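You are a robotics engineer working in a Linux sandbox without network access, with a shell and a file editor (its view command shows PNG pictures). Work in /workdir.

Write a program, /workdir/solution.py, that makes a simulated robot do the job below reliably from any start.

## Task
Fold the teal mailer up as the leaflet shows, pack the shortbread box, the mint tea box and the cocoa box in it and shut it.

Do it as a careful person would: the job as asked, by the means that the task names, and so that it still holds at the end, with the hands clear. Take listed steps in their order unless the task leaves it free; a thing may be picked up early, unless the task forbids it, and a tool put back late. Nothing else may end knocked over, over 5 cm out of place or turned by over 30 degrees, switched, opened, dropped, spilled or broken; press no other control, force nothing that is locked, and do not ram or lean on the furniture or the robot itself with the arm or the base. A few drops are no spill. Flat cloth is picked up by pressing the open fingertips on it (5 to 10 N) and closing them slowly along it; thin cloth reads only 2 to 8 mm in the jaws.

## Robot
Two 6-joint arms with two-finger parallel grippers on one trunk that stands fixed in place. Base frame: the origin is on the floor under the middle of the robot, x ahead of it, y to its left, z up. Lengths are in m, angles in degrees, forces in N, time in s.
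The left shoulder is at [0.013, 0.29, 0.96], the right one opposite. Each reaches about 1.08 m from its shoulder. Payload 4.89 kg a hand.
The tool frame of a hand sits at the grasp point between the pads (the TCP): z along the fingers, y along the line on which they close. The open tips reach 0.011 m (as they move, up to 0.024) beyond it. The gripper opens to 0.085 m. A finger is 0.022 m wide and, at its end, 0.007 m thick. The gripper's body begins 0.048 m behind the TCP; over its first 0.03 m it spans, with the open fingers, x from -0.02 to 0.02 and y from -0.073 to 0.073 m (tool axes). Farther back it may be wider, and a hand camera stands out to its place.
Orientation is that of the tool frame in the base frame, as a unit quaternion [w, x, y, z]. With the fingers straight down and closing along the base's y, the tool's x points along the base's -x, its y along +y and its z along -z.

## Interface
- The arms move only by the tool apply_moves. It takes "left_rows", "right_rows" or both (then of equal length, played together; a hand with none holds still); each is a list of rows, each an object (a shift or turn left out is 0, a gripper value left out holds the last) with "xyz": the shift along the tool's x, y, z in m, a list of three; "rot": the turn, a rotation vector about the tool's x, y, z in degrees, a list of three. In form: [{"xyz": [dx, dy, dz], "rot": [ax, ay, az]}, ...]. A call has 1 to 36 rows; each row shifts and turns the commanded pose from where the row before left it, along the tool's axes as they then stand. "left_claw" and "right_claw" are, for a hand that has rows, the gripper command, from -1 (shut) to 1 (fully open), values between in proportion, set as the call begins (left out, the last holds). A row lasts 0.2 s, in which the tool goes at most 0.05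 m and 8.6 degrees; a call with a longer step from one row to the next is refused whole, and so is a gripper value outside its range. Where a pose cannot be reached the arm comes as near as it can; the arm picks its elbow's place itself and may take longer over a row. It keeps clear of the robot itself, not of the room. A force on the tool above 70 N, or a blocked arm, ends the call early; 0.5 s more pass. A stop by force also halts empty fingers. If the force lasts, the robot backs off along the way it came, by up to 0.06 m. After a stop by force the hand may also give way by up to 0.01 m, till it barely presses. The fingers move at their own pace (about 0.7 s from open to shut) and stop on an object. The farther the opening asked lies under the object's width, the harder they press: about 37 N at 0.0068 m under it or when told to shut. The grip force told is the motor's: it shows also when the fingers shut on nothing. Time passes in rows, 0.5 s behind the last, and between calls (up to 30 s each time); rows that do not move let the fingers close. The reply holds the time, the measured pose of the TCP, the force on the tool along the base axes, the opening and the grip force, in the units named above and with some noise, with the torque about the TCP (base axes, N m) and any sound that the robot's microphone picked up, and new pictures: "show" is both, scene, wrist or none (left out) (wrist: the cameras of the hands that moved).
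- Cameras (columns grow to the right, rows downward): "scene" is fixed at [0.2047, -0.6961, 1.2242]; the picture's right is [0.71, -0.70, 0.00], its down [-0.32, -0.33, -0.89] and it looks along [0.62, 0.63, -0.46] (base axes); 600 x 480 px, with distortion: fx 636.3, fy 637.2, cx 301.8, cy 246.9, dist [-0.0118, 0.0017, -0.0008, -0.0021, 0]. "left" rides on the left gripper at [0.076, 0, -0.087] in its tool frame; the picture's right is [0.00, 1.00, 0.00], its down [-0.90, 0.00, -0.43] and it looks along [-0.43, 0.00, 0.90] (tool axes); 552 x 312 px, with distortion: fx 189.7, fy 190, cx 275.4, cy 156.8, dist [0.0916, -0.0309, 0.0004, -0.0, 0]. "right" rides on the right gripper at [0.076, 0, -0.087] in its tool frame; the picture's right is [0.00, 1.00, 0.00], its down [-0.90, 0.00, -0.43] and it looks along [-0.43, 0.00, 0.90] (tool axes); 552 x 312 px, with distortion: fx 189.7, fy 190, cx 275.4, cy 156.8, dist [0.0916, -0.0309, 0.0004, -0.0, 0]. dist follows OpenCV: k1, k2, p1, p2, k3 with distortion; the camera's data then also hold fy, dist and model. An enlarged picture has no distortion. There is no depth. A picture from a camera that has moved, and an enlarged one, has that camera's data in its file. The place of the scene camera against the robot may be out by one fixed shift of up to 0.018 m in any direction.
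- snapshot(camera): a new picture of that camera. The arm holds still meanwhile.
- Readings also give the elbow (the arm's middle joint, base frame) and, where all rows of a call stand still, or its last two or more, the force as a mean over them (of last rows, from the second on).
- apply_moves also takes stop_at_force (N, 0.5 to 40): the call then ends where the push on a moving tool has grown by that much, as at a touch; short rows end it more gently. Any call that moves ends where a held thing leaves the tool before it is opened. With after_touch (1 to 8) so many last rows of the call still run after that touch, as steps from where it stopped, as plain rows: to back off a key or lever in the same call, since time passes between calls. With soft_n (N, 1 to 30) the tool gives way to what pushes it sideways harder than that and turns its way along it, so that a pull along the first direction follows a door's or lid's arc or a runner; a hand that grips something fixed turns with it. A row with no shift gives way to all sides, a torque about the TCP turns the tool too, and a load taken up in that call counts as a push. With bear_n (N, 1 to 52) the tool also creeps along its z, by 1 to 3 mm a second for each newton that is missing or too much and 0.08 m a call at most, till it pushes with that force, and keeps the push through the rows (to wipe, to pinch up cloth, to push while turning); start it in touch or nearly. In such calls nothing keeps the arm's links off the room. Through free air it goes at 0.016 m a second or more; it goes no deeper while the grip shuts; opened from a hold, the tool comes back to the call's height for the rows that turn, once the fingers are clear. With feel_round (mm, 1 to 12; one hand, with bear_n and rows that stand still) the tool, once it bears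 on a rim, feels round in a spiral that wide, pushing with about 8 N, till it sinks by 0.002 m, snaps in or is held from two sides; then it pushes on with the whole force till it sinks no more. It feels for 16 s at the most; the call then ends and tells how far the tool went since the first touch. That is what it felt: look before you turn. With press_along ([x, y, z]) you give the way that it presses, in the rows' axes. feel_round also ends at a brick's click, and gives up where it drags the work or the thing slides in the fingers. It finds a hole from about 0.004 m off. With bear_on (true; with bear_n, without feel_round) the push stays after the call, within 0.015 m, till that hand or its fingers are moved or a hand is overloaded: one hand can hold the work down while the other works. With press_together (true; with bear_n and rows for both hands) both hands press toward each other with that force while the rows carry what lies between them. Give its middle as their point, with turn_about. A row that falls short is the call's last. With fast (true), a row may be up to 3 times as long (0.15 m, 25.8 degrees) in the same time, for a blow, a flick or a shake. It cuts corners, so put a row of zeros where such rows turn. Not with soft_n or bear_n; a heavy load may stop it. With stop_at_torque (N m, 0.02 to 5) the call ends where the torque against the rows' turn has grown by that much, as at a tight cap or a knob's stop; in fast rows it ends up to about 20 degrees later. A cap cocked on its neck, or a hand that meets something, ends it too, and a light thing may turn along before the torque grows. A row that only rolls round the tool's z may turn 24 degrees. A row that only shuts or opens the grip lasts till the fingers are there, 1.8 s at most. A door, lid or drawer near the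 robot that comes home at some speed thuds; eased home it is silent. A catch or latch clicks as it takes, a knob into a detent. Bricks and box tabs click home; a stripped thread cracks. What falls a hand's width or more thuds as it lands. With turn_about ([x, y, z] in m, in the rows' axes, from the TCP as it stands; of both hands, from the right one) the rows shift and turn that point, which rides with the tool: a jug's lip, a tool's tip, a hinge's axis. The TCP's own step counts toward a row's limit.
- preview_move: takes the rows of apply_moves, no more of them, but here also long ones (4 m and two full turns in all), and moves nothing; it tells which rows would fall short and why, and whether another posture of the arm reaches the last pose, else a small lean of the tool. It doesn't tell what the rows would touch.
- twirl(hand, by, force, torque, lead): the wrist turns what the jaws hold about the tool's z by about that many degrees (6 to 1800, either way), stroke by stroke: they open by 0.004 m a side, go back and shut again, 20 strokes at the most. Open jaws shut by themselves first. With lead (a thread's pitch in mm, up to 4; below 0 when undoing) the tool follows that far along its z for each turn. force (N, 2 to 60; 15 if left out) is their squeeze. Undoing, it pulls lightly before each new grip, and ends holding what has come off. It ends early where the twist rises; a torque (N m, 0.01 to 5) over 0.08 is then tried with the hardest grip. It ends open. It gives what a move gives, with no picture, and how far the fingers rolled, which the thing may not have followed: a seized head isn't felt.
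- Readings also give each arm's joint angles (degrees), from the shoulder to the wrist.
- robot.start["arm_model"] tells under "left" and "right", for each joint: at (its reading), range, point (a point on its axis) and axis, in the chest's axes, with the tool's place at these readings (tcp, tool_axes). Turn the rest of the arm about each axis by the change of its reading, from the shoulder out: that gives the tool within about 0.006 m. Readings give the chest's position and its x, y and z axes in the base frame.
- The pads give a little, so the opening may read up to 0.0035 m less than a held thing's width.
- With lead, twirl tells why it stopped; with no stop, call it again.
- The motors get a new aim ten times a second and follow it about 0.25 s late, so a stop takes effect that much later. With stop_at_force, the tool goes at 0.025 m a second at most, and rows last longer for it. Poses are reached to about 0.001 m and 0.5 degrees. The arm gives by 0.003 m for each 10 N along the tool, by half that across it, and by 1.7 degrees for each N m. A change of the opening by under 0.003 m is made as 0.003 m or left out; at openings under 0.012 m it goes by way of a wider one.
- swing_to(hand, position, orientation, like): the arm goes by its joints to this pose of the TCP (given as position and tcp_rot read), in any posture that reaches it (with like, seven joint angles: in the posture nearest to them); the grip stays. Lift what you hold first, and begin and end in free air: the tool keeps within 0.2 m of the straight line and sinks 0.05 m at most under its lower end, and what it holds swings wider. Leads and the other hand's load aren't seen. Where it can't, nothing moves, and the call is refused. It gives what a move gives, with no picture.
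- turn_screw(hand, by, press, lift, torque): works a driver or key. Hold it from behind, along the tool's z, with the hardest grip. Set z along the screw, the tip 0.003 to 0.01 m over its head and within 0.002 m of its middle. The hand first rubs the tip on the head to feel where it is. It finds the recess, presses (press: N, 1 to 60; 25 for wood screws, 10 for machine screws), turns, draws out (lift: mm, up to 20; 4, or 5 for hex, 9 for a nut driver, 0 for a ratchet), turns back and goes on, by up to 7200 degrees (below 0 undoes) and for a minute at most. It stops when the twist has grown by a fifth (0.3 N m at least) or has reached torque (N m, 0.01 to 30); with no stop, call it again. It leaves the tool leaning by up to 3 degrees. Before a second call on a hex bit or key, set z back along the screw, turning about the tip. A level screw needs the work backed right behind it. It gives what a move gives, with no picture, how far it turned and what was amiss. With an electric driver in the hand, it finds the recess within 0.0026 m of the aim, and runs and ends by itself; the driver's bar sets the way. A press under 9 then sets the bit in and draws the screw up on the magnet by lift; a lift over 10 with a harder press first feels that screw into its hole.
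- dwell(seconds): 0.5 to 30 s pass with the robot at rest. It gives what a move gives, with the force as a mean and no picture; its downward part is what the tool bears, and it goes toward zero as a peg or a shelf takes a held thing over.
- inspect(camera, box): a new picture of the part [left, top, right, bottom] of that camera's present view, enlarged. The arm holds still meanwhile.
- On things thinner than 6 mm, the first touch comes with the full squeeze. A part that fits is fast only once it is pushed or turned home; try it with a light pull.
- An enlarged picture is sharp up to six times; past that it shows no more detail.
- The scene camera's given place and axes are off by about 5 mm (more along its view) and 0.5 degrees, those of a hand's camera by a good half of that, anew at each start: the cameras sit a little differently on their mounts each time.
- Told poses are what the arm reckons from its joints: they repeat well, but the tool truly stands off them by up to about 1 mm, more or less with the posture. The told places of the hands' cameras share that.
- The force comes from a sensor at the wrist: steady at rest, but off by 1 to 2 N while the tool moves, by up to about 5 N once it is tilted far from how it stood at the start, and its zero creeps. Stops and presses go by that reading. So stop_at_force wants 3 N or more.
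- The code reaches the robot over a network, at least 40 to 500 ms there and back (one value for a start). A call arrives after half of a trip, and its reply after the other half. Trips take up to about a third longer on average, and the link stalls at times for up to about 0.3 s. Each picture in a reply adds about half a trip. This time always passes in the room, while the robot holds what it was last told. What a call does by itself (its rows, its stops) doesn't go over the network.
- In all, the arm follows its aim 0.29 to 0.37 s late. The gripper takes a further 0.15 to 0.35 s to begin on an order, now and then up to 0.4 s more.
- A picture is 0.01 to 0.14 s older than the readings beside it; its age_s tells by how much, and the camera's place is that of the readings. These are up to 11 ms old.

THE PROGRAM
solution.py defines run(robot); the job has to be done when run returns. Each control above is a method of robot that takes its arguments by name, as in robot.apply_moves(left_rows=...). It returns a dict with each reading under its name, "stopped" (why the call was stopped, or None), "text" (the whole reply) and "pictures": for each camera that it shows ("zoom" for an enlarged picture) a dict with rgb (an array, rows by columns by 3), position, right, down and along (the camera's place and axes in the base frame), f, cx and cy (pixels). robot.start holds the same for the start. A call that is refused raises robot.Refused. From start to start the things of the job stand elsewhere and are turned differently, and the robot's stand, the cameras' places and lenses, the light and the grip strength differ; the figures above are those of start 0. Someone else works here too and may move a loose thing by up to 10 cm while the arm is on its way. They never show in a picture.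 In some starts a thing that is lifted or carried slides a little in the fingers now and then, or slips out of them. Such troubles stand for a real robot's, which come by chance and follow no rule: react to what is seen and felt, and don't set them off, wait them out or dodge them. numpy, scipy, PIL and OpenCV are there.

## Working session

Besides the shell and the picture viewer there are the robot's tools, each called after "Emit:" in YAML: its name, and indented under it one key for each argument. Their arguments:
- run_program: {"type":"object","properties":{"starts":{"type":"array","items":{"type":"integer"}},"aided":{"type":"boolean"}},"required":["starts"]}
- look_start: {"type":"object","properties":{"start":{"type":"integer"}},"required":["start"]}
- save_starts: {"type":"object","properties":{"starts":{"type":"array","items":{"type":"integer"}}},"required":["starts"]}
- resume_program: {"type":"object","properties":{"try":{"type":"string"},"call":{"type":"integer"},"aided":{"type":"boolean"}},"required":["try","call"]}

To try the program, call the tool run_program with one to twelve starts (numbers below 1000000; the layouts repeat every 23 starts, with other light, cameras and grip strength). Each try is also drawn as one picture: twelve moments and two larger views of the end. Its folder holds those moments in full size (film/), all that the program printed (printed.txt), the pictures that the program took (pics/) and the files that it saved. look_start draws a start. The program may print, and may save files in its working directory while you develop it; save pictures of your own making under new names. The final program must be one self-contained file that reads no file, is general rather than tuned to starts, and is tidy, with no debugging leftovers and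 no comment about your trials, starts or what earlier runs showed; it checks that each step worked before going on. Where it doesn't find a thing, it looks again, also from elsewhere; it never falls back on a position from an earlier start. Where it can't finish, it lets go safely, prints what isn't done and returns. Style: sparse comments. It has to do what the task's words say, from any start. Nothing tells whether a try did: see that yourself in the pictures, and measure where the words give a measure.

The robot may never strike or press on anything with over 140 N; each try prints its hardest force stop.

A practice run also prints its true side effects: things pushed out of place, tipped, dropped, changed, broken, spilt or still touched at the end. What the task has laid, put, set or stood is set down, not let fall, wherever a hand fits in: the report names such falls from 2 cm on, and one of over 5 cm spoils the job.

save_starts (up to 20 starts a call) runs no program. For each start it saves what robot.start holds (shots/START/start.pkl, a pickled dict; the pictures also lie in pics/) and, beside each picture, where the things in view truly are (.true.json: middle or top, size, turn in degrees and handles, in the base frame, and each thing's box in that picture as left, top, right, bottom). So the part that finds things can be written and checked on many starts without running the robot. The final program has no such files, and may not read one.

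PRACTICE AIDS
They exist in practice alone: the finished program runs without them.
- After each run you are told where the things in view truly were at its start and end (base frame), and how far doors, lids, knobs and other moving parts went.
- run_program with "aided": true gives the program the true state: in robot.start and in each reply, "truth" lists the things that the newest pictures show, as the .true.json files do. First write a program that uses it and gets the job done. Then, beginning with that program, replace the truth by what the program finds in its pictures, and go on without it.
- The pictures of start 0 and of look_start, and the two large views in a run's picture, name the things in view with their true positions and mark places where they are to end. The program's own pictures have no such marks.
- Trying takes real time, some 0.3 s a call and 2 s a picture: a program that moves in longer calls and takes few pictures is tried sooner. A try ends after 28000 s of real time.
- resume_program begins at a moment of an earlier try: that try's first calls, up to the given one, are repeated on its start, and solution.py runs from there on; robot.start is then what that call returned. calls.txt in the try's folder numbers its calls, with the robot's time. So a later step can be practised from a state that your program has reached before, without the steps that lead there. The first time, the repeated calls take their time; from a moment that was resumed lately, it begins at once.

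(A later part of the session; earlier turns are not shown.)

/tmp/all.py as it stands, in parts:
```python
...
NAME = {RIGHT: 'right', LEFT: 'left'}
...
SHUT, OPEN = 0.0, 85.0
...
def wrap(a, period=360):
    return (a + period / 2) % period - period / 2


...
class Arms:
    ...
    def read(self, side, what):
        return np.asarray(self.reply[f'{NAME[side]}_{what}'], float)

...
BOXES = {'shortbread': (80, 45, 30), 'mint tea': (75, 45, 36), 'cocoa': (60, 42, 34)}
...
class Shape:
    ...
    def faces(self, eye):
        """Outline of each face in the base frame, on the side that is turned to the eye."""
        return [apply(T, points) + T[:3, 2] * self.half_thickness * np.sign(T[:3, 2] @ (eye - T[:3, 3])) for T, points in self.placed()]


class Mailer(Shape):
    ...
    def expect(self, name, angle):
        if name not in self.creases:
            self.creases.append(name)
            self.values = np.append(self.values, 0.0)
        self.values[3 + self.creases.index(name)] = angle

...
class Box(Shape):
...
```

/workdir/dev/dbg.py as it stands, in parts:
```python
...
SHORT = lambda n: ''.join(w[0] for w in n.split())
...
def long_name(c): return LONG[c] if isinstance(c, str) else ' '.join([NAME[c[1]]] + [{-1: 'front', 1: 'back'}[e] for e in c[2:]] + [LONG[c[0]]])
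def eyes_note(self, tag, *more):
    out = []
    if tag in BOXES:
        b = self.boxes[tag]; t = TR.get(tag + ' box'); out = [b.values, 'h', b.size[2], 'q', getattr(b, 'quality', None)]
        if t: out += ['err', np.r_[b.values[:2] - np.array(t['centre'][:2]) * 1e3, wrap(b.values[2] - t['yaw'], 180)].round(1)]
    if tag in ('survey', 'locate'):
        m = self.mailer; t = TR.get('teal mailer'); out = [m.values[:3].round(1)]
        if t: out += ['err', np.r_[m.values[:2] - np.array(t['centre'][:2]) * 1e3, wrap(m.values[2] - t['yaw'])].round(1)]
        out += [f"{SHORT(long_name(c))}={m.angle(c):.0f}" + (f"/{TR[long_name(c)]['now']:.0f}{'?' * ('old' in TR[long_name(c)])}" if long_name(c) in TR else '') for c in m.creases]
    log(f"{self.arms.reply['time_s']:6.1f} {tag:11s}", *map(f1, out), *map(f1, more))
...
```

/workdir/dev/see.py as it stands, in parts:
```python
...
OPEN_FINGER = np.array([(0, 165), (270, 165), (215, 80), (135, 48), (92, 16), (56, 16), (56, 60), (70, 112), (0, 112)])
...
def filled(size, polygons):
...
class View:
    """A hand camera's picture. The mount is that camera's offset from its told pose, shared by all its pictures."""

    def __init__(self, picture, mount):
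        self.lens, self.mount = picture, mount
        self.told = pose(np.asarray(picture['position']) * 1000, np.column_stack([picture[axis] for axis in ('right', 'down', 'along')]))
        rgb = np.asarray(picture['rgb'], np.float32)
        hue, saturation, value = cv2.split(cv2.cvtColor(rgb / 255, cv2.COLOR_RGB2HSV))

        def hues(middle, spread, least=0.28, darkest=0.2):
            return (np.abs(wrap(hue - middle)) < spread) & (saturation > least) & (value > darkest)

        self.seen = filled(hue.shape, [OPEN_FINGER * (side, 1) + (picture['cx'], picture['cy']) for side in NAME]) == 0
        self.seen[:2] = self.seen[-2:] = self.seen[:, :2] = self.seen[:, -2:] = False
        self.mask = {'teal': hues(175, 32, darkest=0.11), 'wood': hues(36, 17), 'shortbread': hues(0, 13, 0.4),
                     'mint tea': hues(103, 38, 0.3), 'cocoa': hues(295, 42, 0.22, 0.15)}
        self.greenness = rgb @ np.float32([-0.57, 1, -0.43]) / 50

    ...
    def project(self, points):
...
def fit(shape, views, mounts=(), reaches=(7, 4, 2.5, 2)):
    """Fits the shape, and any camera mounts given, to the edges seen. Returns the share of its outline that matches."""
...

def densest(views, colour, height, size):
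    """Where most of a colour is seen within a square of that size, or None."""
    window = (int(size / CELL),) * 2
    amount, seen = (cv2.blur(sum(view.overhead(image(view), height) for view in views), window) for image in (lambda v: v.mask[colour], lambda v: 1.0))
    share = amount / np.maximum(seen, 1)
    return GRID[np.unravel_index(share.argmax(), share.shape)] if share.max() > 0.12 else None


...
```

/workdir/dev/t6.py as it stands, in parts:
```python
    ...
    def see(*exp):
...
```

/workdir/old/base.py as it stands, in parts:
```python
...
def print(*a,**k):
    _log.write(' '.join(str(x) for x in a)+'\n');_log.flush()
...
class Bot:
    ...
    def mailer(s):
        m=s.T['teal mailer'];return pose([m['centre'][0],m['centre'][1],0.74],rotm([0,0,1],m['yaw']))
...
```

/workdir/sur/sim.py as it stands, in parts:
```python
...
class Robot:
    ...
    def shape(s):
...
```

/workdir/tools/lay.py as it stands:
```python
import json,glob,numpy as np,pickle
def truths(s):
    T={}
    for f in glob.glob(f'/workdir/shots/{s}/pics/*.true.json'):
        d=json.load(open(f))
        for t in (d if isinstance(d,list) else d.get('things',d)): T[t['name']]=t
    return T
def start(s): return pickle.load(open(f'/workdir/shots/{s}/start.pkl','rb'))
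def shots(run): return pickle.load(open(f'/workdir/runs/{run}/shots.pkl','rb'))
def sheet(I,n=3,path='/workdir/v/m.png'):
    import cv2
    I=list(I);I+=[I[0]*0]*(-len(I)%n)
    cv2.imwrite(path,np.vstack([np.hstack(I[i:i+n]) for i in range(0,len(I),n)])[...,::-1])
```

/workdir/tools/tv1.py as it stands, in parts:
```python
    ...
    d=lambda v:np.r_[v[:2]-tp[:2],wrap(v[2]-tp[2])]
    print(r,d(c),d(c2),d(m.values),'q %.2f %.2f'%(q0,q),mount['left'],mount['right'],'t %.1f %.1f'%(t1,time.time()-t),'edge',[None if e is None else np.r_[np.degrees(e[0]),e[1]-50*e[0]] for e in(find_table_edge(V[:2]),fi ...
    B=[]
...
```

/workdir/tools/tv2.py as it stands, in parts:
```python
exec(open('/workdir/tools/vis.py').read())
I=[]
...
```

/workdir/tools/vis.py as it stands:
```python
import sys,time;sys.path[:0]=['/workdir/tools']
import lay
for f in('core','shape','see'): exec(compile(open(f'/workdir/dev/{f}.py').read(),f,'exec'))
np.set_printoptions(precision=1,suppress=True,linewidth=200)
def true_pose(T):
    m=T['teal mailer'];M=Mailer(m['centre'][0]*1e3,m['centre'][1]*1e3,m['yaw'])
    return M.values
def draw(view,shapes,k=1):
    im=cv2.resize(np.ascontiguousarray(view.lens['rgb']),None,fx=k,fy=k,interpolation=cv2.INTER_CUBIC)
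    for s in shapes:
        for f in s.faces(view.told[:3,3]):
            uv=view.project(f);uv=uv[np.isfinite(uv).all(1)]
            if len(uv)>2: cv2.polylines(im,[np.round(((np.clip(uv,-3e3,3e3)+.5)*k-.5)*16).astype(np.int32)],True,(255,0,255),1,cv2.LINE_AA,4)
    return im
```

```bash
cd /workdir; cp -r dev old/dev_039; cat > /tmp/e.py <<'E'
import sys;sys.path[:0]=['/workdir/tools'];from ed import sub
sub('dev/see.py',
("def __init__(self, picture, mount):","def __init__(self, picture, mount, width=OPEN):"),
("""        self.seen = filled(hue.shape, [OPEN_FINGER * (side, 1) + (picture['cx'], picture['cy']) for side in NAME]) == 0
""","""        fingers = OPEN_FINGER, OPEN_FINGER - np.multiply((0.62, 0.08), OPEN - width)
        self.seen = filled(hue.shape, [finger * (side, 1) + (picture['cx'], picture['cy']) for side in NAME for finger in fingers]) == 0
"""),
("""def densest(views""","""def coverage(shape, views):
    \"\"\"The pixels of the shape's colour that its silhouette covers, less the other pixels that it covers.\"\"\"
    total = 0
    for view in views:
        body = (filled(view.seen.shape, [view.project(face) for face in shape.faces(view.told[:3, 3])]) > 0) & view.seen
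        total += 2 * np.count_nonzero(body & view.mask[shape.colour]) - np.count_nonzero(body)
    return total


def try_angles(mailer, views, creases):
    \"\"\"Sets each crease to another angle where that explains the pictures clearly better.\"\"\"
    for crease in 2 * list(creases):
        scores = {mailer.angle(crease): coverage(mailer, views) + 50}
        for angle in np.arange(-44.5, 170, 9):
            mailer.expect(crease, angle)
            scores.setdefault(angle, coverage(mailer, views))
        mailer.expect(crease, max(scores, key=scores.get))


def densest(views"""))
E
python3 /tmp/e.py
cat > /tmp/a.py <<'E'
exec(open('/workdir/tools/vis.py').read())
import re
src=open('/workdir/dev/dbg.py').read();exec(src[src.index('LONG = '):src.index('def eyes_note')]);SHORT = lambda n: ''.join(w[0] for w in n.split())
for run in sys.argv[1:]:
    S=[s for s in lay.shots(run) if not s.get('peek') and s.get('mailer')];prev=None
    for a,b in zip(S,S[1:]):
        if a['name']=='right' and b['name']=='left' and a['t']==b['t'] and a['mailer'][1]:
            V=[View(s['pic'],np.array(s['mount'])) for s in (a,b)];m=Mailer(0,0,0);m.values,m.creases=a['mailer'][0].copy(),list(a['mailer'][1]);t=time.time()
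            q=fit(m,V,reaches=(12,7,4,2.5,2));v0=m.values.copy();c0=coverage(m,V)
            try_angles(m,V,m.creases);ch=(m.values!=v0)[3:]
            q2=fit(m,V,reaches=(12,7,4,2.5,2)) if ch.any() else q
            T=b['truth']
            print(run,round(a['t']),'q %.2f %.2f'%(q,q2),'cov',c0,coverage(m,V),'%.1fs'%(time.time()-t),*[f"{SHORT(long_name(c))}={v0[3+i]:.0f}>{m.angle(c):.0f}/{T.get(long_name(c),{}).get('now',999):.0f}" for i,c in enumerate(m.creases) if ch[i] or abs(m.angle(c)-T.get(long_name(c),{}).get('now',999))>7])
E
python3 /tmp/a.py 031_start5 031_start3 034_start5 035_start5 036_start5 037_start5 038_start5 039_start5
```

```text
031_start5 155 q 0.98 0.98 cov 53678 53678 0.4s bw=75>75/-0
031_start5 190 q 0.92 0.92 cov 40292 40292 0.5s bw=75>75/-0
031_start5 231 q 0.84 0.84 cov 38929 38929 0.9s bw=71>71/-0
031_start5 274 q 0.92 0.92 cov 38187 38187 1.2s bw=72>72/-0 fw=67>67/76
031_start5 303 q 0.90 0.91 cov 37567 37644 1.7s bw=71>71/-0 fw=67>99/76
031_start5 334 q 0.92 0.93 cov 36873 36922 2.1s bw=71>71/-0 fw=67>109/76 rwt=41>42/0
031_start5 468 q 0.64 0.70 cov 23744 26443 2.6s bw=74>71/-0 l=-16>-14/1 fw=69>146/80 rfe=90>91/82 rbe=90>53/81 lfe=90>-16/71 lwt=90>164/40 low=90>36/0 rwt=89>84/43 riw=90>16/65 liw=90>91/1
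031_start5 470 q 0.58 0.69 cov 18768 20815 2.5s bw=74>72/-0 fw=81>164/80 rbe=90>90/81 lfe=90>18/71 lwt=90>-18/40 low=91>15/0 rwt=87>85/43 riw=90>90/65 liw=90>90/1
031_start5 484 q 0.75 0.93 cov 18540 21027 2.6s bw=70>68/-0 fw=91>154/80 rfe=82>108/82 rbe=90>91/81 lfe=71>10/71 lwt=90>80/70 low=90>-2/0 liw=1>-7/1
031_start3 127 q 0.96 0.96 cov 55784 55784 0.4s bw=75>75/-0
031_start3 162 q 0.96 0.96 cov 42336 42336 0.5s bw=75>75/-0
031_start3 203 q 0.87 0.87 cov 41275 41275 0.9s bw=73>73/-0
031_start3 244 q 0.93 0.93 cov 40296 40296 1.3s bw=71>71/-0 fw=67>67/76
031_start3 275 q 0.95 0.95 cov 39946 39946 1.5s bw=72>72/-0
031_start3 306 q 0.96 0.96 cov 39226 39226 1.9s bw=72>72/-0 rwt=42>42/0
034_start5 361 q 0.88 0.88 cov 32468 32468 1.9s bw=71>71/999 rwt=42>42/999 row=-0>-0/999
034_start5 429 q 0.78 0.81 cov 29134 30102 2.3s bw=71>70/999 l=-16>-16/1 fw=90>91/79 lbe=90>46/82 lfe=90>72/81 rwt=41>41/999 lwt=90>117/41 row=-0>0/999 low=90>50/50 liw=90>90/66
034_start5 505 q 0.72 0.83 cov 24993 25085 2.5s bw=73>73/999 l=-15>-16/1 rbe=89>89/81 rfe=90>90/82 rwt=89>62/35 riw=90>90/68
034_start5 518 q 0.90 0.86 cov 19007 19038 2.5s bw=69>68/999 l=-16>-14/1 fw=76>131/80 rbe=89>90/81 rwt=32>60/35
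035_start5 391 q 0.94 0.94 cov 32750 32839 2.1s fw=67>126/75 low=-0>-1/-0
035_start5 419 q 0.86 0.91 cov 30356 30454 2.1s fw=67>126/75 lwt=69>69/68
036_start5 158 q 0.84 0.84 cov 51387 51387 0.4s
036_start5 195 q 0.74 0.74 cov 38046 38046 0.5s fw=72>72/88
036_start5 239 q 0.78 0.85 cov 37852 38588 1.0s rfe=92>-22/-22 rbe=92>-41/-37
036_start5 284 q 0.87 0.96 cov 37286 38288 1.3s rbe=92>-41/-37 lfe=92>-23/-22 lbe=92>-40/-37
036_start5 316 q 0.75 0.95 cov 34280 38035 1.7s rbe=92>-41/-37 lbe=92>-40/-37 rwt=65>2/0
037_start5 157 q 0.97 0.97 cov 53589 53589 0.4s
037_start5 193 q 0.91 0.91 cov 40614 40614 0.5s
037_start5 236 q 0.71 0.74 cov 38649 38657 1.0s fw=80>163/72
037_start5 283 q 0.70 0.76 cov 37678 37781 1.3s fw=71>164/71
037_start5 286 q 0.92 0.92 cov 27590 27587 1.3s fw=71>71/71
037_start5 317 q 0.77 0.76 cov 35044 35143 1.7s l=3>1/1 fw=71>162/71
037_start5 346 q 0.64 0.77 cov 32108 32279 1.6s fw=70>161/71 lwt=65>66/64
037_start5 348 q 0.86 0.86 cov 23859 23866 1.8s fw=71>71/71 lwt=65>66/64
037_start5 433 q 0.80 0.85 cov 29949 30820 2.0s bw=77>77/91 l=-16>-16/-18 fw=90>91/80 lfe=90>82/89 lbe=90>48/90 lwt=90>120/50 low=85>51/51 liw=90>-16/66
038_start5 156 q 0.97 0.97 cov 52870 52870 0.7s
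038_start5 190 q 0.96 0.96 cov 40881 40881 1.2s
038_start5 241 q 0.94 0.94 cov 39420 39417 1.5s lbe=-38>-39/-36
038_start5 294 q 0.97 0.97 cov 38172 38172 1.4s
038_start5 324 q 0.98 0.97 cov 35822 35831 1.8s l=-7>-7/-10
038_start5 402 q 0.95 0.95 cov 32497 32497 1.8s
038_start5 432 q 0.95 0.95 cov 30072 30072 2.1s
038_start5 510 q 0.93 0.93 cov 25934 25934 2.3s
039_start5 522 q 0.96 0.94 cov 20899 20883 2.5s bw=88>88/999 rbe=90>90/999 lbe=90>89/999 low=90>91/90
039_start5 559 q 0.94 0.94 cov 19738 19738 2.5s rbe=90>90/999 lbe=90>90/999
039_start5 601 q 0.92 0.92 cov 18388 18375 3.0s rbe=90>90/999 lbe=90>90/999 rlw=95>96/96
039_start5 645 q 0.88 0.88 cov 16597 16609 3.3s rbe=90>90/999 lbe=90>88/999 low=89>95/90 lwt=95>10/95
039_start5 667 q 0.86 0.86 cov 21298 21307 3.5s bw=90>90/90 rbe=90>90/999 lbe=90>90/999 rlw=95>95/96 llw=96>96/97
039_start5 669 q 0.90 0.91 cov 14684 14592 3.3s tf=48>136/47 rlw=95>146/96 llw=96>137/97
039_start5 703 q 0.84 0.83 cov 13001 13042 3.3s low=89>96/90 lwt=95>1/95
039_start5 736 q 0.88 0.88 cov 10256 10281 3.4s low=89>95/90 lwt=95>10/95
039_start5 757 q 0.87 0.87 cov 10860 10864 3.2s bw=90>90/90 rlw=95>95/96 llw=96>97/97
039_start5 759 q 0.86 0.91 cov 12153 12083 3.1s tf=47>129/47 rlw=95>137/96 llw=96>154/97
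039_start5 791 q 0.89 0.89 cov 8619 8618 3.2s low=89>90/90
039_start5 843 q 0.95 0.94 cov 7705 7705 3.1s l=91>138/88
```

```bash
cd /workdir; cat > /tmp/e.py <<'E'
import sys;sys.path[:0]=['/workdir/tools'];from ed import sub
s=open('/workdir/dev/see.py').read()
a,b=s.index('def coverage'),s.index('def densest')
s=s[:a]+'''def mismatch(mailer, views):
    """Counts the teal pixels well outside the mailer's silhouette and the background pixels well inside it."""
    total, margin = 0, np.ones((5, 5), np.uint8)
    for view in views:
        body = filled(view.seen.shape, [view.project(face) for face in mailer.faces(view.told[:3, 3])])
        total += np.count_nonzero(view.seen & np.where(view.mask['teal'], cv2.dilate(body, margin) == 0, cv2.erode(body, margin) > 0))
    return total


def try_angles(mailer, views, creases):
    """Sets each crease to another angle where that explains the pictures clearly better."""
    for crease in 2 * list(creases):
        scores = {mailer.angle(crease): mismatch(mailer, views) - 50}
        for angle in np.arange(-44.0, 125, 8):
            mailer.expect(crease, angle)
            scores.setdefault(angle, mismatch(mailer, views))
        mailer.expect(crease, min(scores, key=scores.get))


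'''+s[b:]
open('/workdir/dev/see.py','w').write(s)
E
python3 /tmp/e.py; sed -i 's/coverage/mismatch/g; s/ or abs(m.angle(c)-T.get(long_name(c),{}).get(.now.,999))>7\]/ and abs(m.angle(c)-v0[3+i])>4]/' /tmp/a.py; python3 /tmp/a.py 031_start5 034_start5 035_start5 036_start5 037_start5 038_start5 039_start5
```

```text
031_start5 155 q 0.98 0.98 cov 2822 2822 0.4s
031_start5 190 q 0.92 0.92 cov 3751 3751 0.5s
031_start5 231 q 0.84 0.86 cov 3723 3701 1.0s fw=79>123/75
031_start5 274 q 0.92 0.92 cov 3859 3859 1.3s
031_start5 303 q 0.90 0.90 cov 3855 3855 1.6s
031_start5 334 q 0.92 0.92 cov 3819 3819 2.2s
031_start5 468 q 0.64 0.73 cov 7610 4238 2.7s lfe=90>16/71 lwt=90>112/40 low=90>1/0 liw=90>-46/1
031_start5 470 q 0.58 0.66 cov 6931 4813 2.7s lfe=90>36/71 lbe=89>48/82 lwt=90>116/40 low=91>0/0 liw=90>-49/1
031_start5 484 q 0.75 0.93 cov 6281 3728 3.1s fw=91>128/80 lfe=71>12/71 low=90>-1/0 liw=1>-15/1
034_start5 361 q 0.88 0.88 cov 4205 4205 2.0s
034_start5 429 q 0.78 0.84 cov 4781 4038 2.6s fw=90>124/79 lbe=90>43/82 lfe=90>70/81 lwt=90>119/41
034_start5 505 q 0.72 0.72 cov 4346 4346 2.4s
034_start5 518 q 0.90 0.90 cov 4093 4093 2.5s
035_start5 391 q 0.94 0.94 cov 3804 3804 2.0s
035_start5 419 q 0.86 0.91 cov 4310 4249 2.2s fw=67>124/75
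036_start5 158 q 0.84 0.84 cov 3847 3847 0.4s
036_start5 195 q 0.74 0.74 cov 4774 4774 0.6s
036_start5 239 q 0.78 0.86 cov 4953 4204 1.0s rfe=92>-22/-22 rbe=92>-41/-37
036_start5 284 q 0.87 0.96 cov 4654 3506 1.4s rbe=92>-41/-37 lfe=92>-23/-22 lbe=92>-40/-37
036_start5 316 q 0.75 0.95 cov 7182 3491 1.7s rbe=92>-41/-37 lbe=92>-40/-37 rwt=65>3/0
037_start5 157 q 0.97 0.97 cov 2766 2766 0.4s
037_start5 193 q 0.91 0.91 cov 3772 3772 0.5s
037_start5 236 q 0.71 0.68 cov 3178 3178 0.9s fw=80>73/72
037_start5 283 q 0.70 0.70 cov 3562 3561 1.3s
037_start5 286 q 0.92 0.92 cov 4792 4792 1.2s
037_start5 317 q 0.77 0.76 cov 3547 3544 1.7s
037_start5 346 q 0.64 0.67 cov 4211 4117 1.7s
037_start5 348 q 0.86 0.86 cov 5083 5083 1.6s
037_start5 433 q 0.80 0.84 cov 4666 4032 1.9s lfe=90>56/89 lbe=90>46/90 lwt=90>116/50 low=85>51/51
038_start5 156 q 0.97 0.97 cov 2792 2792 0.7s
038_start5 190 q 0.96 0.96 cov 3367 3367 1.2s
038_start5 241 q 0.94 0.94 cov 3646 3646 1.2s
038_start5 294 q 0.97 0.97 cov 3930 3930 1.2s
038_start5 324 q 0.98 0.98 cov 3942 3942 1.5s
038_start5 402 q 0.95 0.95 cov 3421 3421 1.7s
038_start5 432 q 0.95 0.95 cov 3493 3493 2.0s
038_start5 510 q 0.93 0.93 cov 3312 3312 2.2s
039_start5 522 q 0.96 0.96 cov 3075 3075 2.2s
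039_start5 559 q 0.94 0.94 cov 3076 3076 2.4s
039_start5 601 q 0.92 0.92 cov 3240 3240 2.7s
039_start5 645 q 0.88 0.88 cov 3415 3415 2.8s
039_start5 667 q 0.86 0.86 cov 2870 2870 2.8s
039_start5 669 q 0.90 0.90 cov 5503 5503 2.7s
039_start5 703 q 0.84 0.84 cov 5205 5205 2.6s
039_start5 736 q 0.88 0.88 cov 6584 6584 2.6s
039_start5 757 q 0.87 0.87 cov 8141 8141 2.6s
039_start5 759 q 0.86 0.86 cov 6766 6766 2.5s
039_start5 791 q 0.89 0.89 cov 7342 7342 2.5s
039_start5 843 q 0.95 0.95 cov 3997 3997 2.5s
```

```bash
cd /workdir; cat > /tmp/a.py <<'E'
exec(open('/workdir/tools/vis.py').read())
S=[s for s in lay.shots('039_start5') if s.get('peek')];I=[]
def slid(before, after):
    x, y = int(before.lens['cx']), int(before.lens['cy'])
    patch = before.lens['rgb'][y + 6:y + 62, x - 28:x + 28]
    score = cv2.matchTemplate(np.ascontiguousarray(after.lens['rgb'][y - 4:y + 72, x - 32:x + 32]), np.ascontiguousarray(patch), cv2.TM_CCOEFF_NORMED)
    return score.max(), np.unravel_index(score.argmax(), score.shape)
prev=None
for s in S:
    T=s['T'];v=View(s['pic'],np.array(s['mount']),s['w'])
    n=min(BOXES,key=lambda n:np.linalg.norm(np.array(s['truth'][n+' box']['centre'])*1e3-T[:3,3]));b=s['truth'][n+' box'];c=np.array(b['centre'])*1e3
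    if prev: print('    slid',slid(prev,v))
    prev=v
    if c[2]>765: continue
    for clear in (1,None):
      for d in (0,8,-8,20):
        B=Box(n,BOXES[n],*(c+T[:3,0]*d)[:2],b['yaw']);B.clear=clear;q=fit(B,[v],reaches=(12,7,4,2))
        print(round(s['t']),n,clear,d,'q %.2f'%q,'err in tool',T[:3,:3].T@np.r_[B.values[:2]-c[:2],0],wrap(B.values[2]-b['yaw']).round(1))
    im=draw(v,[B]);im[~v.seen]//=2;im[~v.seen,2]+=60;I.append(im)
lay.sheet(I[:4],2)
E
python3 /tmp/a.py
```

```text
657 shortbread 1 0 q 0.80 err in tool [1.1 0.  0. ] -1.6
657 shortbread 1 8 q 0.80 err in tool [1.1 0.  0. ] -1.6
657 shortbread 1 -8 q 0.80 err in tool [1.1 0.  0. ] -1.6
657 shortbread 1 20 q 0.22 err in tool [20.5  0.5  0. ] -1.4
657 shortbread None 0 q 0.48 err in tool [-2.4 -0.3  0. ] -1.4
657 shortbread None 8 q 0.39 err in tool [0.5 2.5 0. ] 2.0
657 shortbread None -8 q 0.20 err in tool [-9.5 -3.7  0. ] -7.7
657 shortbread None 20 q 0.13 err in tool [20.8  0.6  0. ] -1.3
    slid (np.float32(0.991042), (np.int64(10), np.int64(4)))
679 shortbread 1 0 q 0.81 err in tool [ 2.3 -0.3  0. ] -1.3
679 shortbread 1 8 q 0.78 err in tool [ 2.2 -0.2  0. ] -1.4
679 shortbread 1 -8 q 0.78 err in tool [ 2.2 -0.3  0. ] -1.4
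679 shortbread 1 20 q 0.23 err in tool [15.2 -0.5  0.1] -1.8
679 shortbread None 0 q 0.45 err in tool [-1.8 -0.6 -0. ] -0.7
679 shortbread None 8 q 0.37 err in tool [-0.3 -0.2 -0. ] -1.6
679 shortbread None -8 q 0.38 err in tool [-9.9 -0.5 -0. ] -1.7
679 shortbread None 20 q 0.15 err in tool [15.3 -0.   0.1] -1.6
    slid (np.float32(0.9651689), (np.int64(10), np.int64(4)))
    slid (np.float32(0.034740143), (np.int64(19), np.int64(7)))
714 mint tea 1 0 q 0.77 err in tool [ 0.2 -0.2 -0. ] 1.1
714 mint tea 1 8 q 0.77 err in tool [ 0.2 -0.2 -0. ] 1.1
714 mint tea 1 -8 q 0.17 err in tool [-9.6 -0.2 -0. ] 1.5
714 mint tea 1 20 q 0.13 err in tool [19.9 -1.   0. ] -0.4
714 mint tea None 0 q 0.32 err in tool [ 0.2 -0.3 -0. ] 1.1
714 mint tea None 8 q 0.32 err in tool [ 0.3 -0.3 -0. ] 1.1
714 mint tea None -8 q 0.27 err in tool [-4. -0. -0.] 0.9
714 mint tea None 20 q 0.01 err in tool [19.5 -2.5  0. ] 0.5
    slid (np.float32(0.8261135), (np.int64(10), np.int64(4)))
    slid (np.float32(0.015363249), (np.int64(18), np.int64(8)))
749 cocoa 1 0 q 0.63 err in tool [ 0.6 -1.6 -0. ] 0.4
749 cocoa 1 8 q 0.60 err in tool [ 0.5 -4.1 -0. ] 0.4
749 cocoa 1 -8 q 0.63 err in tool [ 0.5 -2.6 -0. ] 0.5
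749 cocoa 1 20 q 0.16 err in tool [29.  -3.2 -0. ] -0.8
749 cocoa None 0 q 0.49 err in tool [-1.  -0.9  0. ] -0.4
749 cocoa None 8 q 0.49 err in tool [-1.  -0.9  0. ] -0.4
749 cocoa None -8 q 0.54 err in tool [-1. -1.  0.] -0.4
749 cocoa None 20 q 0.06 err in tool [29.3 -3.3 -0. ] 1.1
    slid (np.float32(0.97810775), (np.int64(14), np.int64(4)))
769 cocoa 1 0 q 0.60 err in tool [ 0.3 -4.7  0. ] -0.0
769 cocoa 1 8 q 0.57 err in tool [ 0.3 -7.3  0. ] -0.1
769 cocoa 1 -8 q 0.60 err in tool [ 0.3 -6.9  0. ] -0.1
769 cocoa 1 20 q 0.17 err in tool [29.   4.4 -0.1] -0.6
769 cocoa None 0 q 0.43 err in tool [-1.  -1.7  0. ] -0.3
769 cocoa None 8 q 0.42 err in tool [-1.1 -1.5  0. ] -0.7
769 cocoa None -8 q 0.43 err in tool [-0.9 -1.8  0. ] 0.0
769 cocoa None 20 q 0.07 err in tool [28.8  3.1 -0.1] -1.5
    slid (np.float32(0.8897174), (np.int64(10), np.int64(4)))
```

View /workdir/v/m.png

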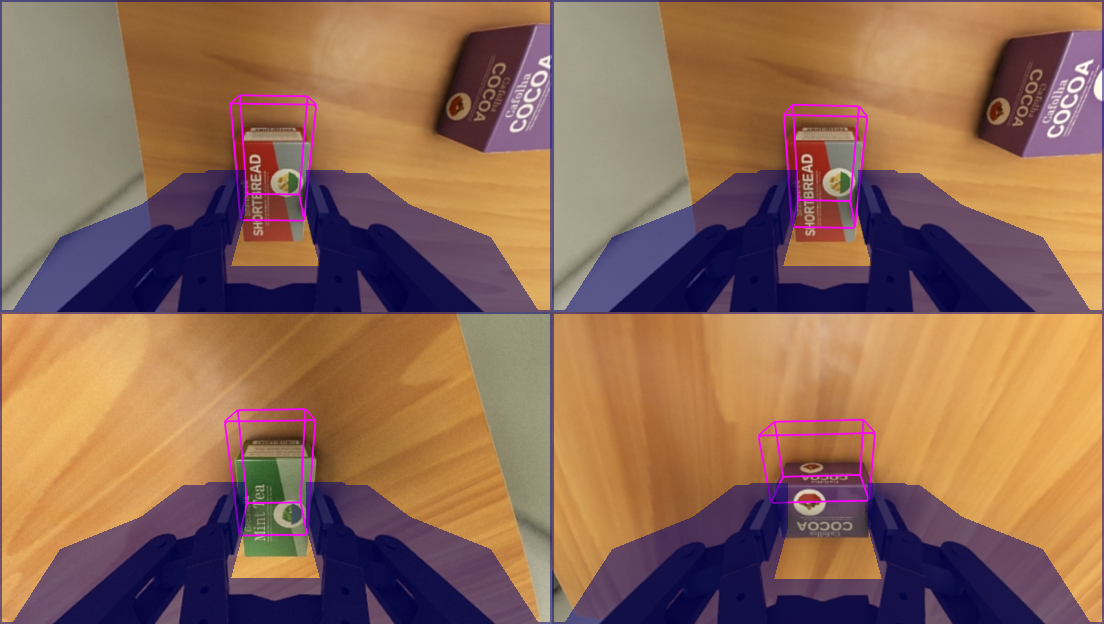

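```bash
cd /workdir; cut -c1-215 runs/038_start5/log.txt | sed 's/off \[[^]]*\] [-0-9.]* tilt//; s/err \[[^]]*\]//' | awk 'NR>0' | grep -vE "TRUE" | cut -c1-190 | head -70
```

```text
 117.7 seesaw       14 | | L [0. 0. 3.] 85 R [-1.  1. -2.] 0 
 124.8 held         0 | bw=8 l=6 | L [-3. -0. 34.] 86 R [-1.  1. -3.] 0 
 127.3 back 30      0 | bw=29 l=12 | L [-3. -0. 34.] 86 R [-0.  2. -3.] 0 
 133.1 back up      0 | bw=88 l=10 tf=2 | L [-2. -0. 35.] 86 R [-0.  2. -2.] 0 
 144.7 back over    0 | bw=158 lbe=-68 l=-26 rbe=-68 | L [-2. -1. 34.] 86 R [-1.  9. 16.] 0 
 153.4 back         0 | bw=89 lbe=-36 l=-10 rbe=-36 | L [0. 1. 2.] 85 R [-0.  1.  0.] 0 
 156.3 locate      [599.2, -40.4, -90.0]  bw=87/89? l=-9/-10 rbe=-38/-36? lbe=-38/-36? 0.97
 178.5 front over   0 | bw=89 fw=160 lbe=-36 lfe=-74 l=-10 rbe=-36 rfe=-74 | L [-6. -8. 46.] 86 R [-1.  2. 15.] 0 
 184.4 front        0 | bw=89 fw=92 lbe=-36 lfe=-40 l=-10 rbe=-36 | L [-6. -8. 47.] 86 R [ 0.  1. -0.] 0 
 189.7 locate      [600.4, -40.6, -89.8]  bw=88/89? l=-10/-10 rbe=-38/-36? lbe=-38/-36? fw=91/92 rfe=-38/-40 lfe=-38/-40 0.96
 210.2 ear over     0 | bw=87 fw=85 lbe=-36 lfe=-40 l=-10 rbe=-36 rfe=170 | L [-1. -4. 31.] 22 R [-0.  2. -2.] 0 
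 214.2 ear          0 | bw=87 fw=85 lbe=-36 lfe=-40 l=-10 rfe=96 | L [-1. -4. 31.] 21 R [-1.  1. -3.] 0 
 227.0 ear over     0 | bw=81 fw=85 lbe=-36 lfe=-40 l=-10 rbe=165 rfe=96 | L [-3. -3. 31.] 21 R [-1. -0. -3.] 0 
 231.0 ear          0 | bw=81 fw=85 lbe=-36 lfe=-40 l=-10 rbe=93 rfe=96 | L [-3. -3. 30.] 21 R [-1.  1. -3.] 0 
 240.6 locate      [600.9, -41.1, -89.8]  bw=80/81? l=-8/-10 rbe=93/93 lbe=-38/-36? fw=91/85 rfe=92/96 lfe=-42/-40 0.94
 262.9 ear over     0 | bw=81 fw=85 lbe=-36 lfe=166 l=-10 rbe=93 rfe=96 | L [-1.  2. -1.] 0 R [ 2. -4. 29.] 21 
 267.0 ear          0 | bw=81 fw=85 lfe=94 l=-10 rbe=93 rfe=96 | L [-0.  2. -1.] 0 R [ 2. -4. 30.] 21 
 279.8 ear over     0 | bw=80 fw=85 lbe=168 lfe=94 rbe=93 rfe=96 | L [-0.  0. -0.] 0 R [ 0. -3. 29.] 21 
 284.7 ear          0 | bw=80 fw=85 lbe=95 lfe=94 l=-10 rbe=93 rfe=96 | L [-1.  1. -1.] 0 R [-0. -3. 29.] 21 
 294.2 locate      [601.6, -40.7, -89.8]  bw=79/80? l=-7/-10 rbe=93/93 lbe=94/95 fw=85/85 rfe=96/96 lfe=92/94 0.97
 312.0 lift over    0 | bw=81 fw=85 lbe=108 lfe=109 liw=7 lwt=116 l=-10 rbe=93 rfe=96 | L [-6. -0.  2.] 0 R [  3. -10.  45.] 0 
 316.9 lift         0 | bw=81 fw=85 lbe=108 lfe=109 lwt=65 l=-10 rbe=93 rfe=96 | L [0. 1. 1.] 0 R [ 3. -9. 44.] 0 
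 324.3 locate      [602.3, -42.2, -89.8]  bw=79/81? l=-7/-10 rbe=92/93 lbe=96/95 fw=85/85 rfe=96/96 lfe=94/94 lwt=68/65 low=-1/-0? 0.98
 340.4 lift over    0 | bw=81 fw=85 lbe=95 lfe=94 low=76 lwt=65 l=-10 rbe=93 rfe=96 | L [-1. -0.  0.] 0 R [ 1. -5. 39.] 22 
 345.3 lift         0 | bw=81 fw=85 lbe=95 lfe=94 lwt=65 l=-10 rbe=93 rfe=96 | L [1. 1. 1.] 0 R [ 1. -4. 39.] 22 
 348.4 under        0 | bw=81 fw=85 lbe=95 lfe=94 low=40 lwt=65 l=-10 rbe=93 rfe=96 | L [ 0.  2. -1.] 50 R [ 1. -5. 39.] 22 
 352.6 up           0 | bw=81 fw=85 lbe=95 lfe=94 liw=2 low=88 lwt=66 rbe=93 rfe=96 | L [-2.  1. -2.] 50 R [ 1. -4. 39.] 22 
 355.9 topped       0 | bw=82 fw=85 lbe=99 lfe=99 liw=34 low=91 lwt=74 rbe=93 rfe=96 | L [-1.  2.  4.] 50 R [ 0. -4. 39.] 22 
 363.8 low          0 | bw=85 fw=85 lbe=90 lfe=90 liw=66 low=89 lwt=95 rbe=93 rfe=96 | L [5. 2. 1.] 26 R [ 1. -4. 39.] 22 
 366.7 closing      0 | bw=85 fw=85 lbe=89 lfe=89 liw=97 low=89 lwt=74 rbe=93 rfe=96 | L [5. 3. 1.] 17 R [ 1. -4. 39.] 22 
 370.3 closing      0 | bw=87 fw=88 lbe=90 lfe=90 liw=99 low=90 lwt=81 rbe=93 rfe=96 | L [1. 2. 1.] 10 R [ 1. -4. 39.] 22 
 372.8 squeezed     0 | bw=87 fw=88 lbe=90 lfe=90 liw=99 low=90 lwt=82 rbe=93 rfe=96 | L [-2.  0.  1.] 9 R [ 1. -4. 39.] 21 
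 375.6 down         0 | bw=87 fw=88 lbe=90 lfe=90 liw=99 low=90 lwt=82 rbe=93 rfe=96 | L [ 2. -4. 24.] 14 R [ 0. -3. 38.] 21 
 379.6 held         0 | bw=87 fw=88 lbe=90 lfe=90 liw=98 low=90 lwt=82 rbe=93 rfe=96 | L [-3. -1. 20.] 9 R [ 1. -4. 38.] 21 
 384.1 free         0 | bw=87 fw=88 lbe=90 lfe=90 liw=97 low=90 lwt=82 l=-11 rbe=93 rfe=96 | L [0. 1. 1.] 30 R [ 1. -4. 38.] 21 
 389.4 seated       0 | bw=88 fw=88 lbe=90 lfe=90 liw=86 low=90 lwt=95 rbe=93 rfe=96 | L [-2. -7. 36.] 0 R [ 0. -4. 40.] 21 
 402.1 locate      [603.5, -42.2, -89.9]  bw=86/88? l=-9/-12 rbe=93/93 lbe=90/90 fw=89/88 rfe=96/96 lfe=90/90 lwt=90/95 low=90/90 liw=90/85 0.95
 420.7 lift over    0 | bw=88 fw=89 liw=85 lwt=95 l=-12 rbe=108 rfe=113 riw=8 rwt=116 | L [-5. -8. 44.] 0 R [ 4. -1. -1.] 0 
 425.6 lift         0 | bw=88 fw=89 liw=85 lwt=95 l=-12 rbe=108 rfe=113 rwt=64 | L [-5. -7. 43.] 0 R [-1. -0. -2.] 0 
 432.1 locate      [603.7, -41.5, -89.7]  bw=86/88? l=-9/-12 rbe=93/93 lbe=89/90? fw=89/89 rfe=96/96 lfe=90/90? lwt=95/95 low=89/90 liw=85/85 rwt=66/64? row=-0/-0? 0.95
 448.2 lift over    0 | bw=88 fw=89 liw=85 low=90 lwt=95 l=-12 rbe=93 rfe=96 row=77 rwt=64 | L [-0. -5. 40.] 21 R [ 1. -2. -2.] 0 
 452.1 lift         0 | bw=88 fw=89 liw=85 low=90 lwt=95 l=-12 rbe=93 rfe=96 rwt=64 | L [-1. -5. 40.] 21 R [-1. -0. -2.] 0 
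 455.2 under        0 | bw=88 fw=89 liw=85 low=90 lwt=95 l=-12 rbe=93 rfe=96 row=40 rwt=64 | L [-0. -5. 40.] 21 R [-0.  1. -2.] 50 
 459.5 up           0 | bw=88 fw=89 liw=85 low=90 lwt=95 rbe=93 rfe=96 riw=2 row=88 rwt=66 | L [ 0. -4. 40.] 21 R [ 1.  1. -4.] 50 
 462.8 topped       0 | bw=88 fw=89 liw=85 low=90 lwt=95 rbe=93 rfe=96 riw=9 row=90 rwt=98 | L [ 0. -4. 39.] 21 R [ 2. -2.  2.] 50 
 472.2 low          0 | bw=88 fw=89 liw=85 low=90 lwt=95 rbe=90 rfe=90 riw=62 row=89 rwt=98 | L [-0. -4. 39.] 21 R [0. 5. 4.] 27 
 475.1 closing      0 | bw=88 fw=89 liw=85 low=90 lwt=95 rbe=89 rfe=90 riw=87 row=89 rwt=81 | L [ 0. -4. 39.] 21 R [-2.  0.  7.] 20 
 477.9 closing      0 | bw=88 fw=89 liw=85 low=90 lwt=95 rbe=90 rfe=90 riw=100 row=89 rwt=73 | L [-0. -4. 39.] 21 R [-2.  1.  7.] 16 
 479.9 squeezed     0 | bw=88 fw=88 liw=85 low=90 lwt=95 rbe=90 rfe=90 riw=108 row=90 rwt=73 | L [-0. -4. 39.] 21 R [4. 3. 7.] 10 
 482.8 down         0 | bw=88 fw=88 liw=85 low=90 lwt=95 rbe=90 rfe=90 riw=101 row=90 rwt=80 | L [ 0. -2. 38.] 21 R [ 1. -4. 29.] 14 
 486.7 held         0 | bw=88 fw=89 liw=85 low=90 lwt=95 rbe=90 rfe=90 riw=99 row=90 rwt=81 | L [-0. -3. 39.] 21 R [ 5. -0. 19.] 10 
 491.9 free         0 | bw=88 fw=89 liw=85 low=90 lwt=95 l=-12 rbe=90 rfe=90 riw=98 row=90 rwt=81 | L [-0. -4. 39.] 21 R [ 0.  0. -1.] 30 
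 497.2 seated       0 | bw=88 fw=89 liw=85 low=90 lwt=95 rbe=90 rfe=90 riw=86 row=90 rwt=95 | L [ 0. -2. 38.] 21 R [ 2. -8. 34.] 0 
 509.9 locate      [605.4, -41.4, -89.6]  bw=87/88? l=-9/-12 rbe=90/90? lbe=89/90? fw=89/89 rfe=90/90 lfe=90/90? lwt=95/95 low=90/90 liw=85/85 rwt=90/95 row=89/90 riw=90/86 0.93
```

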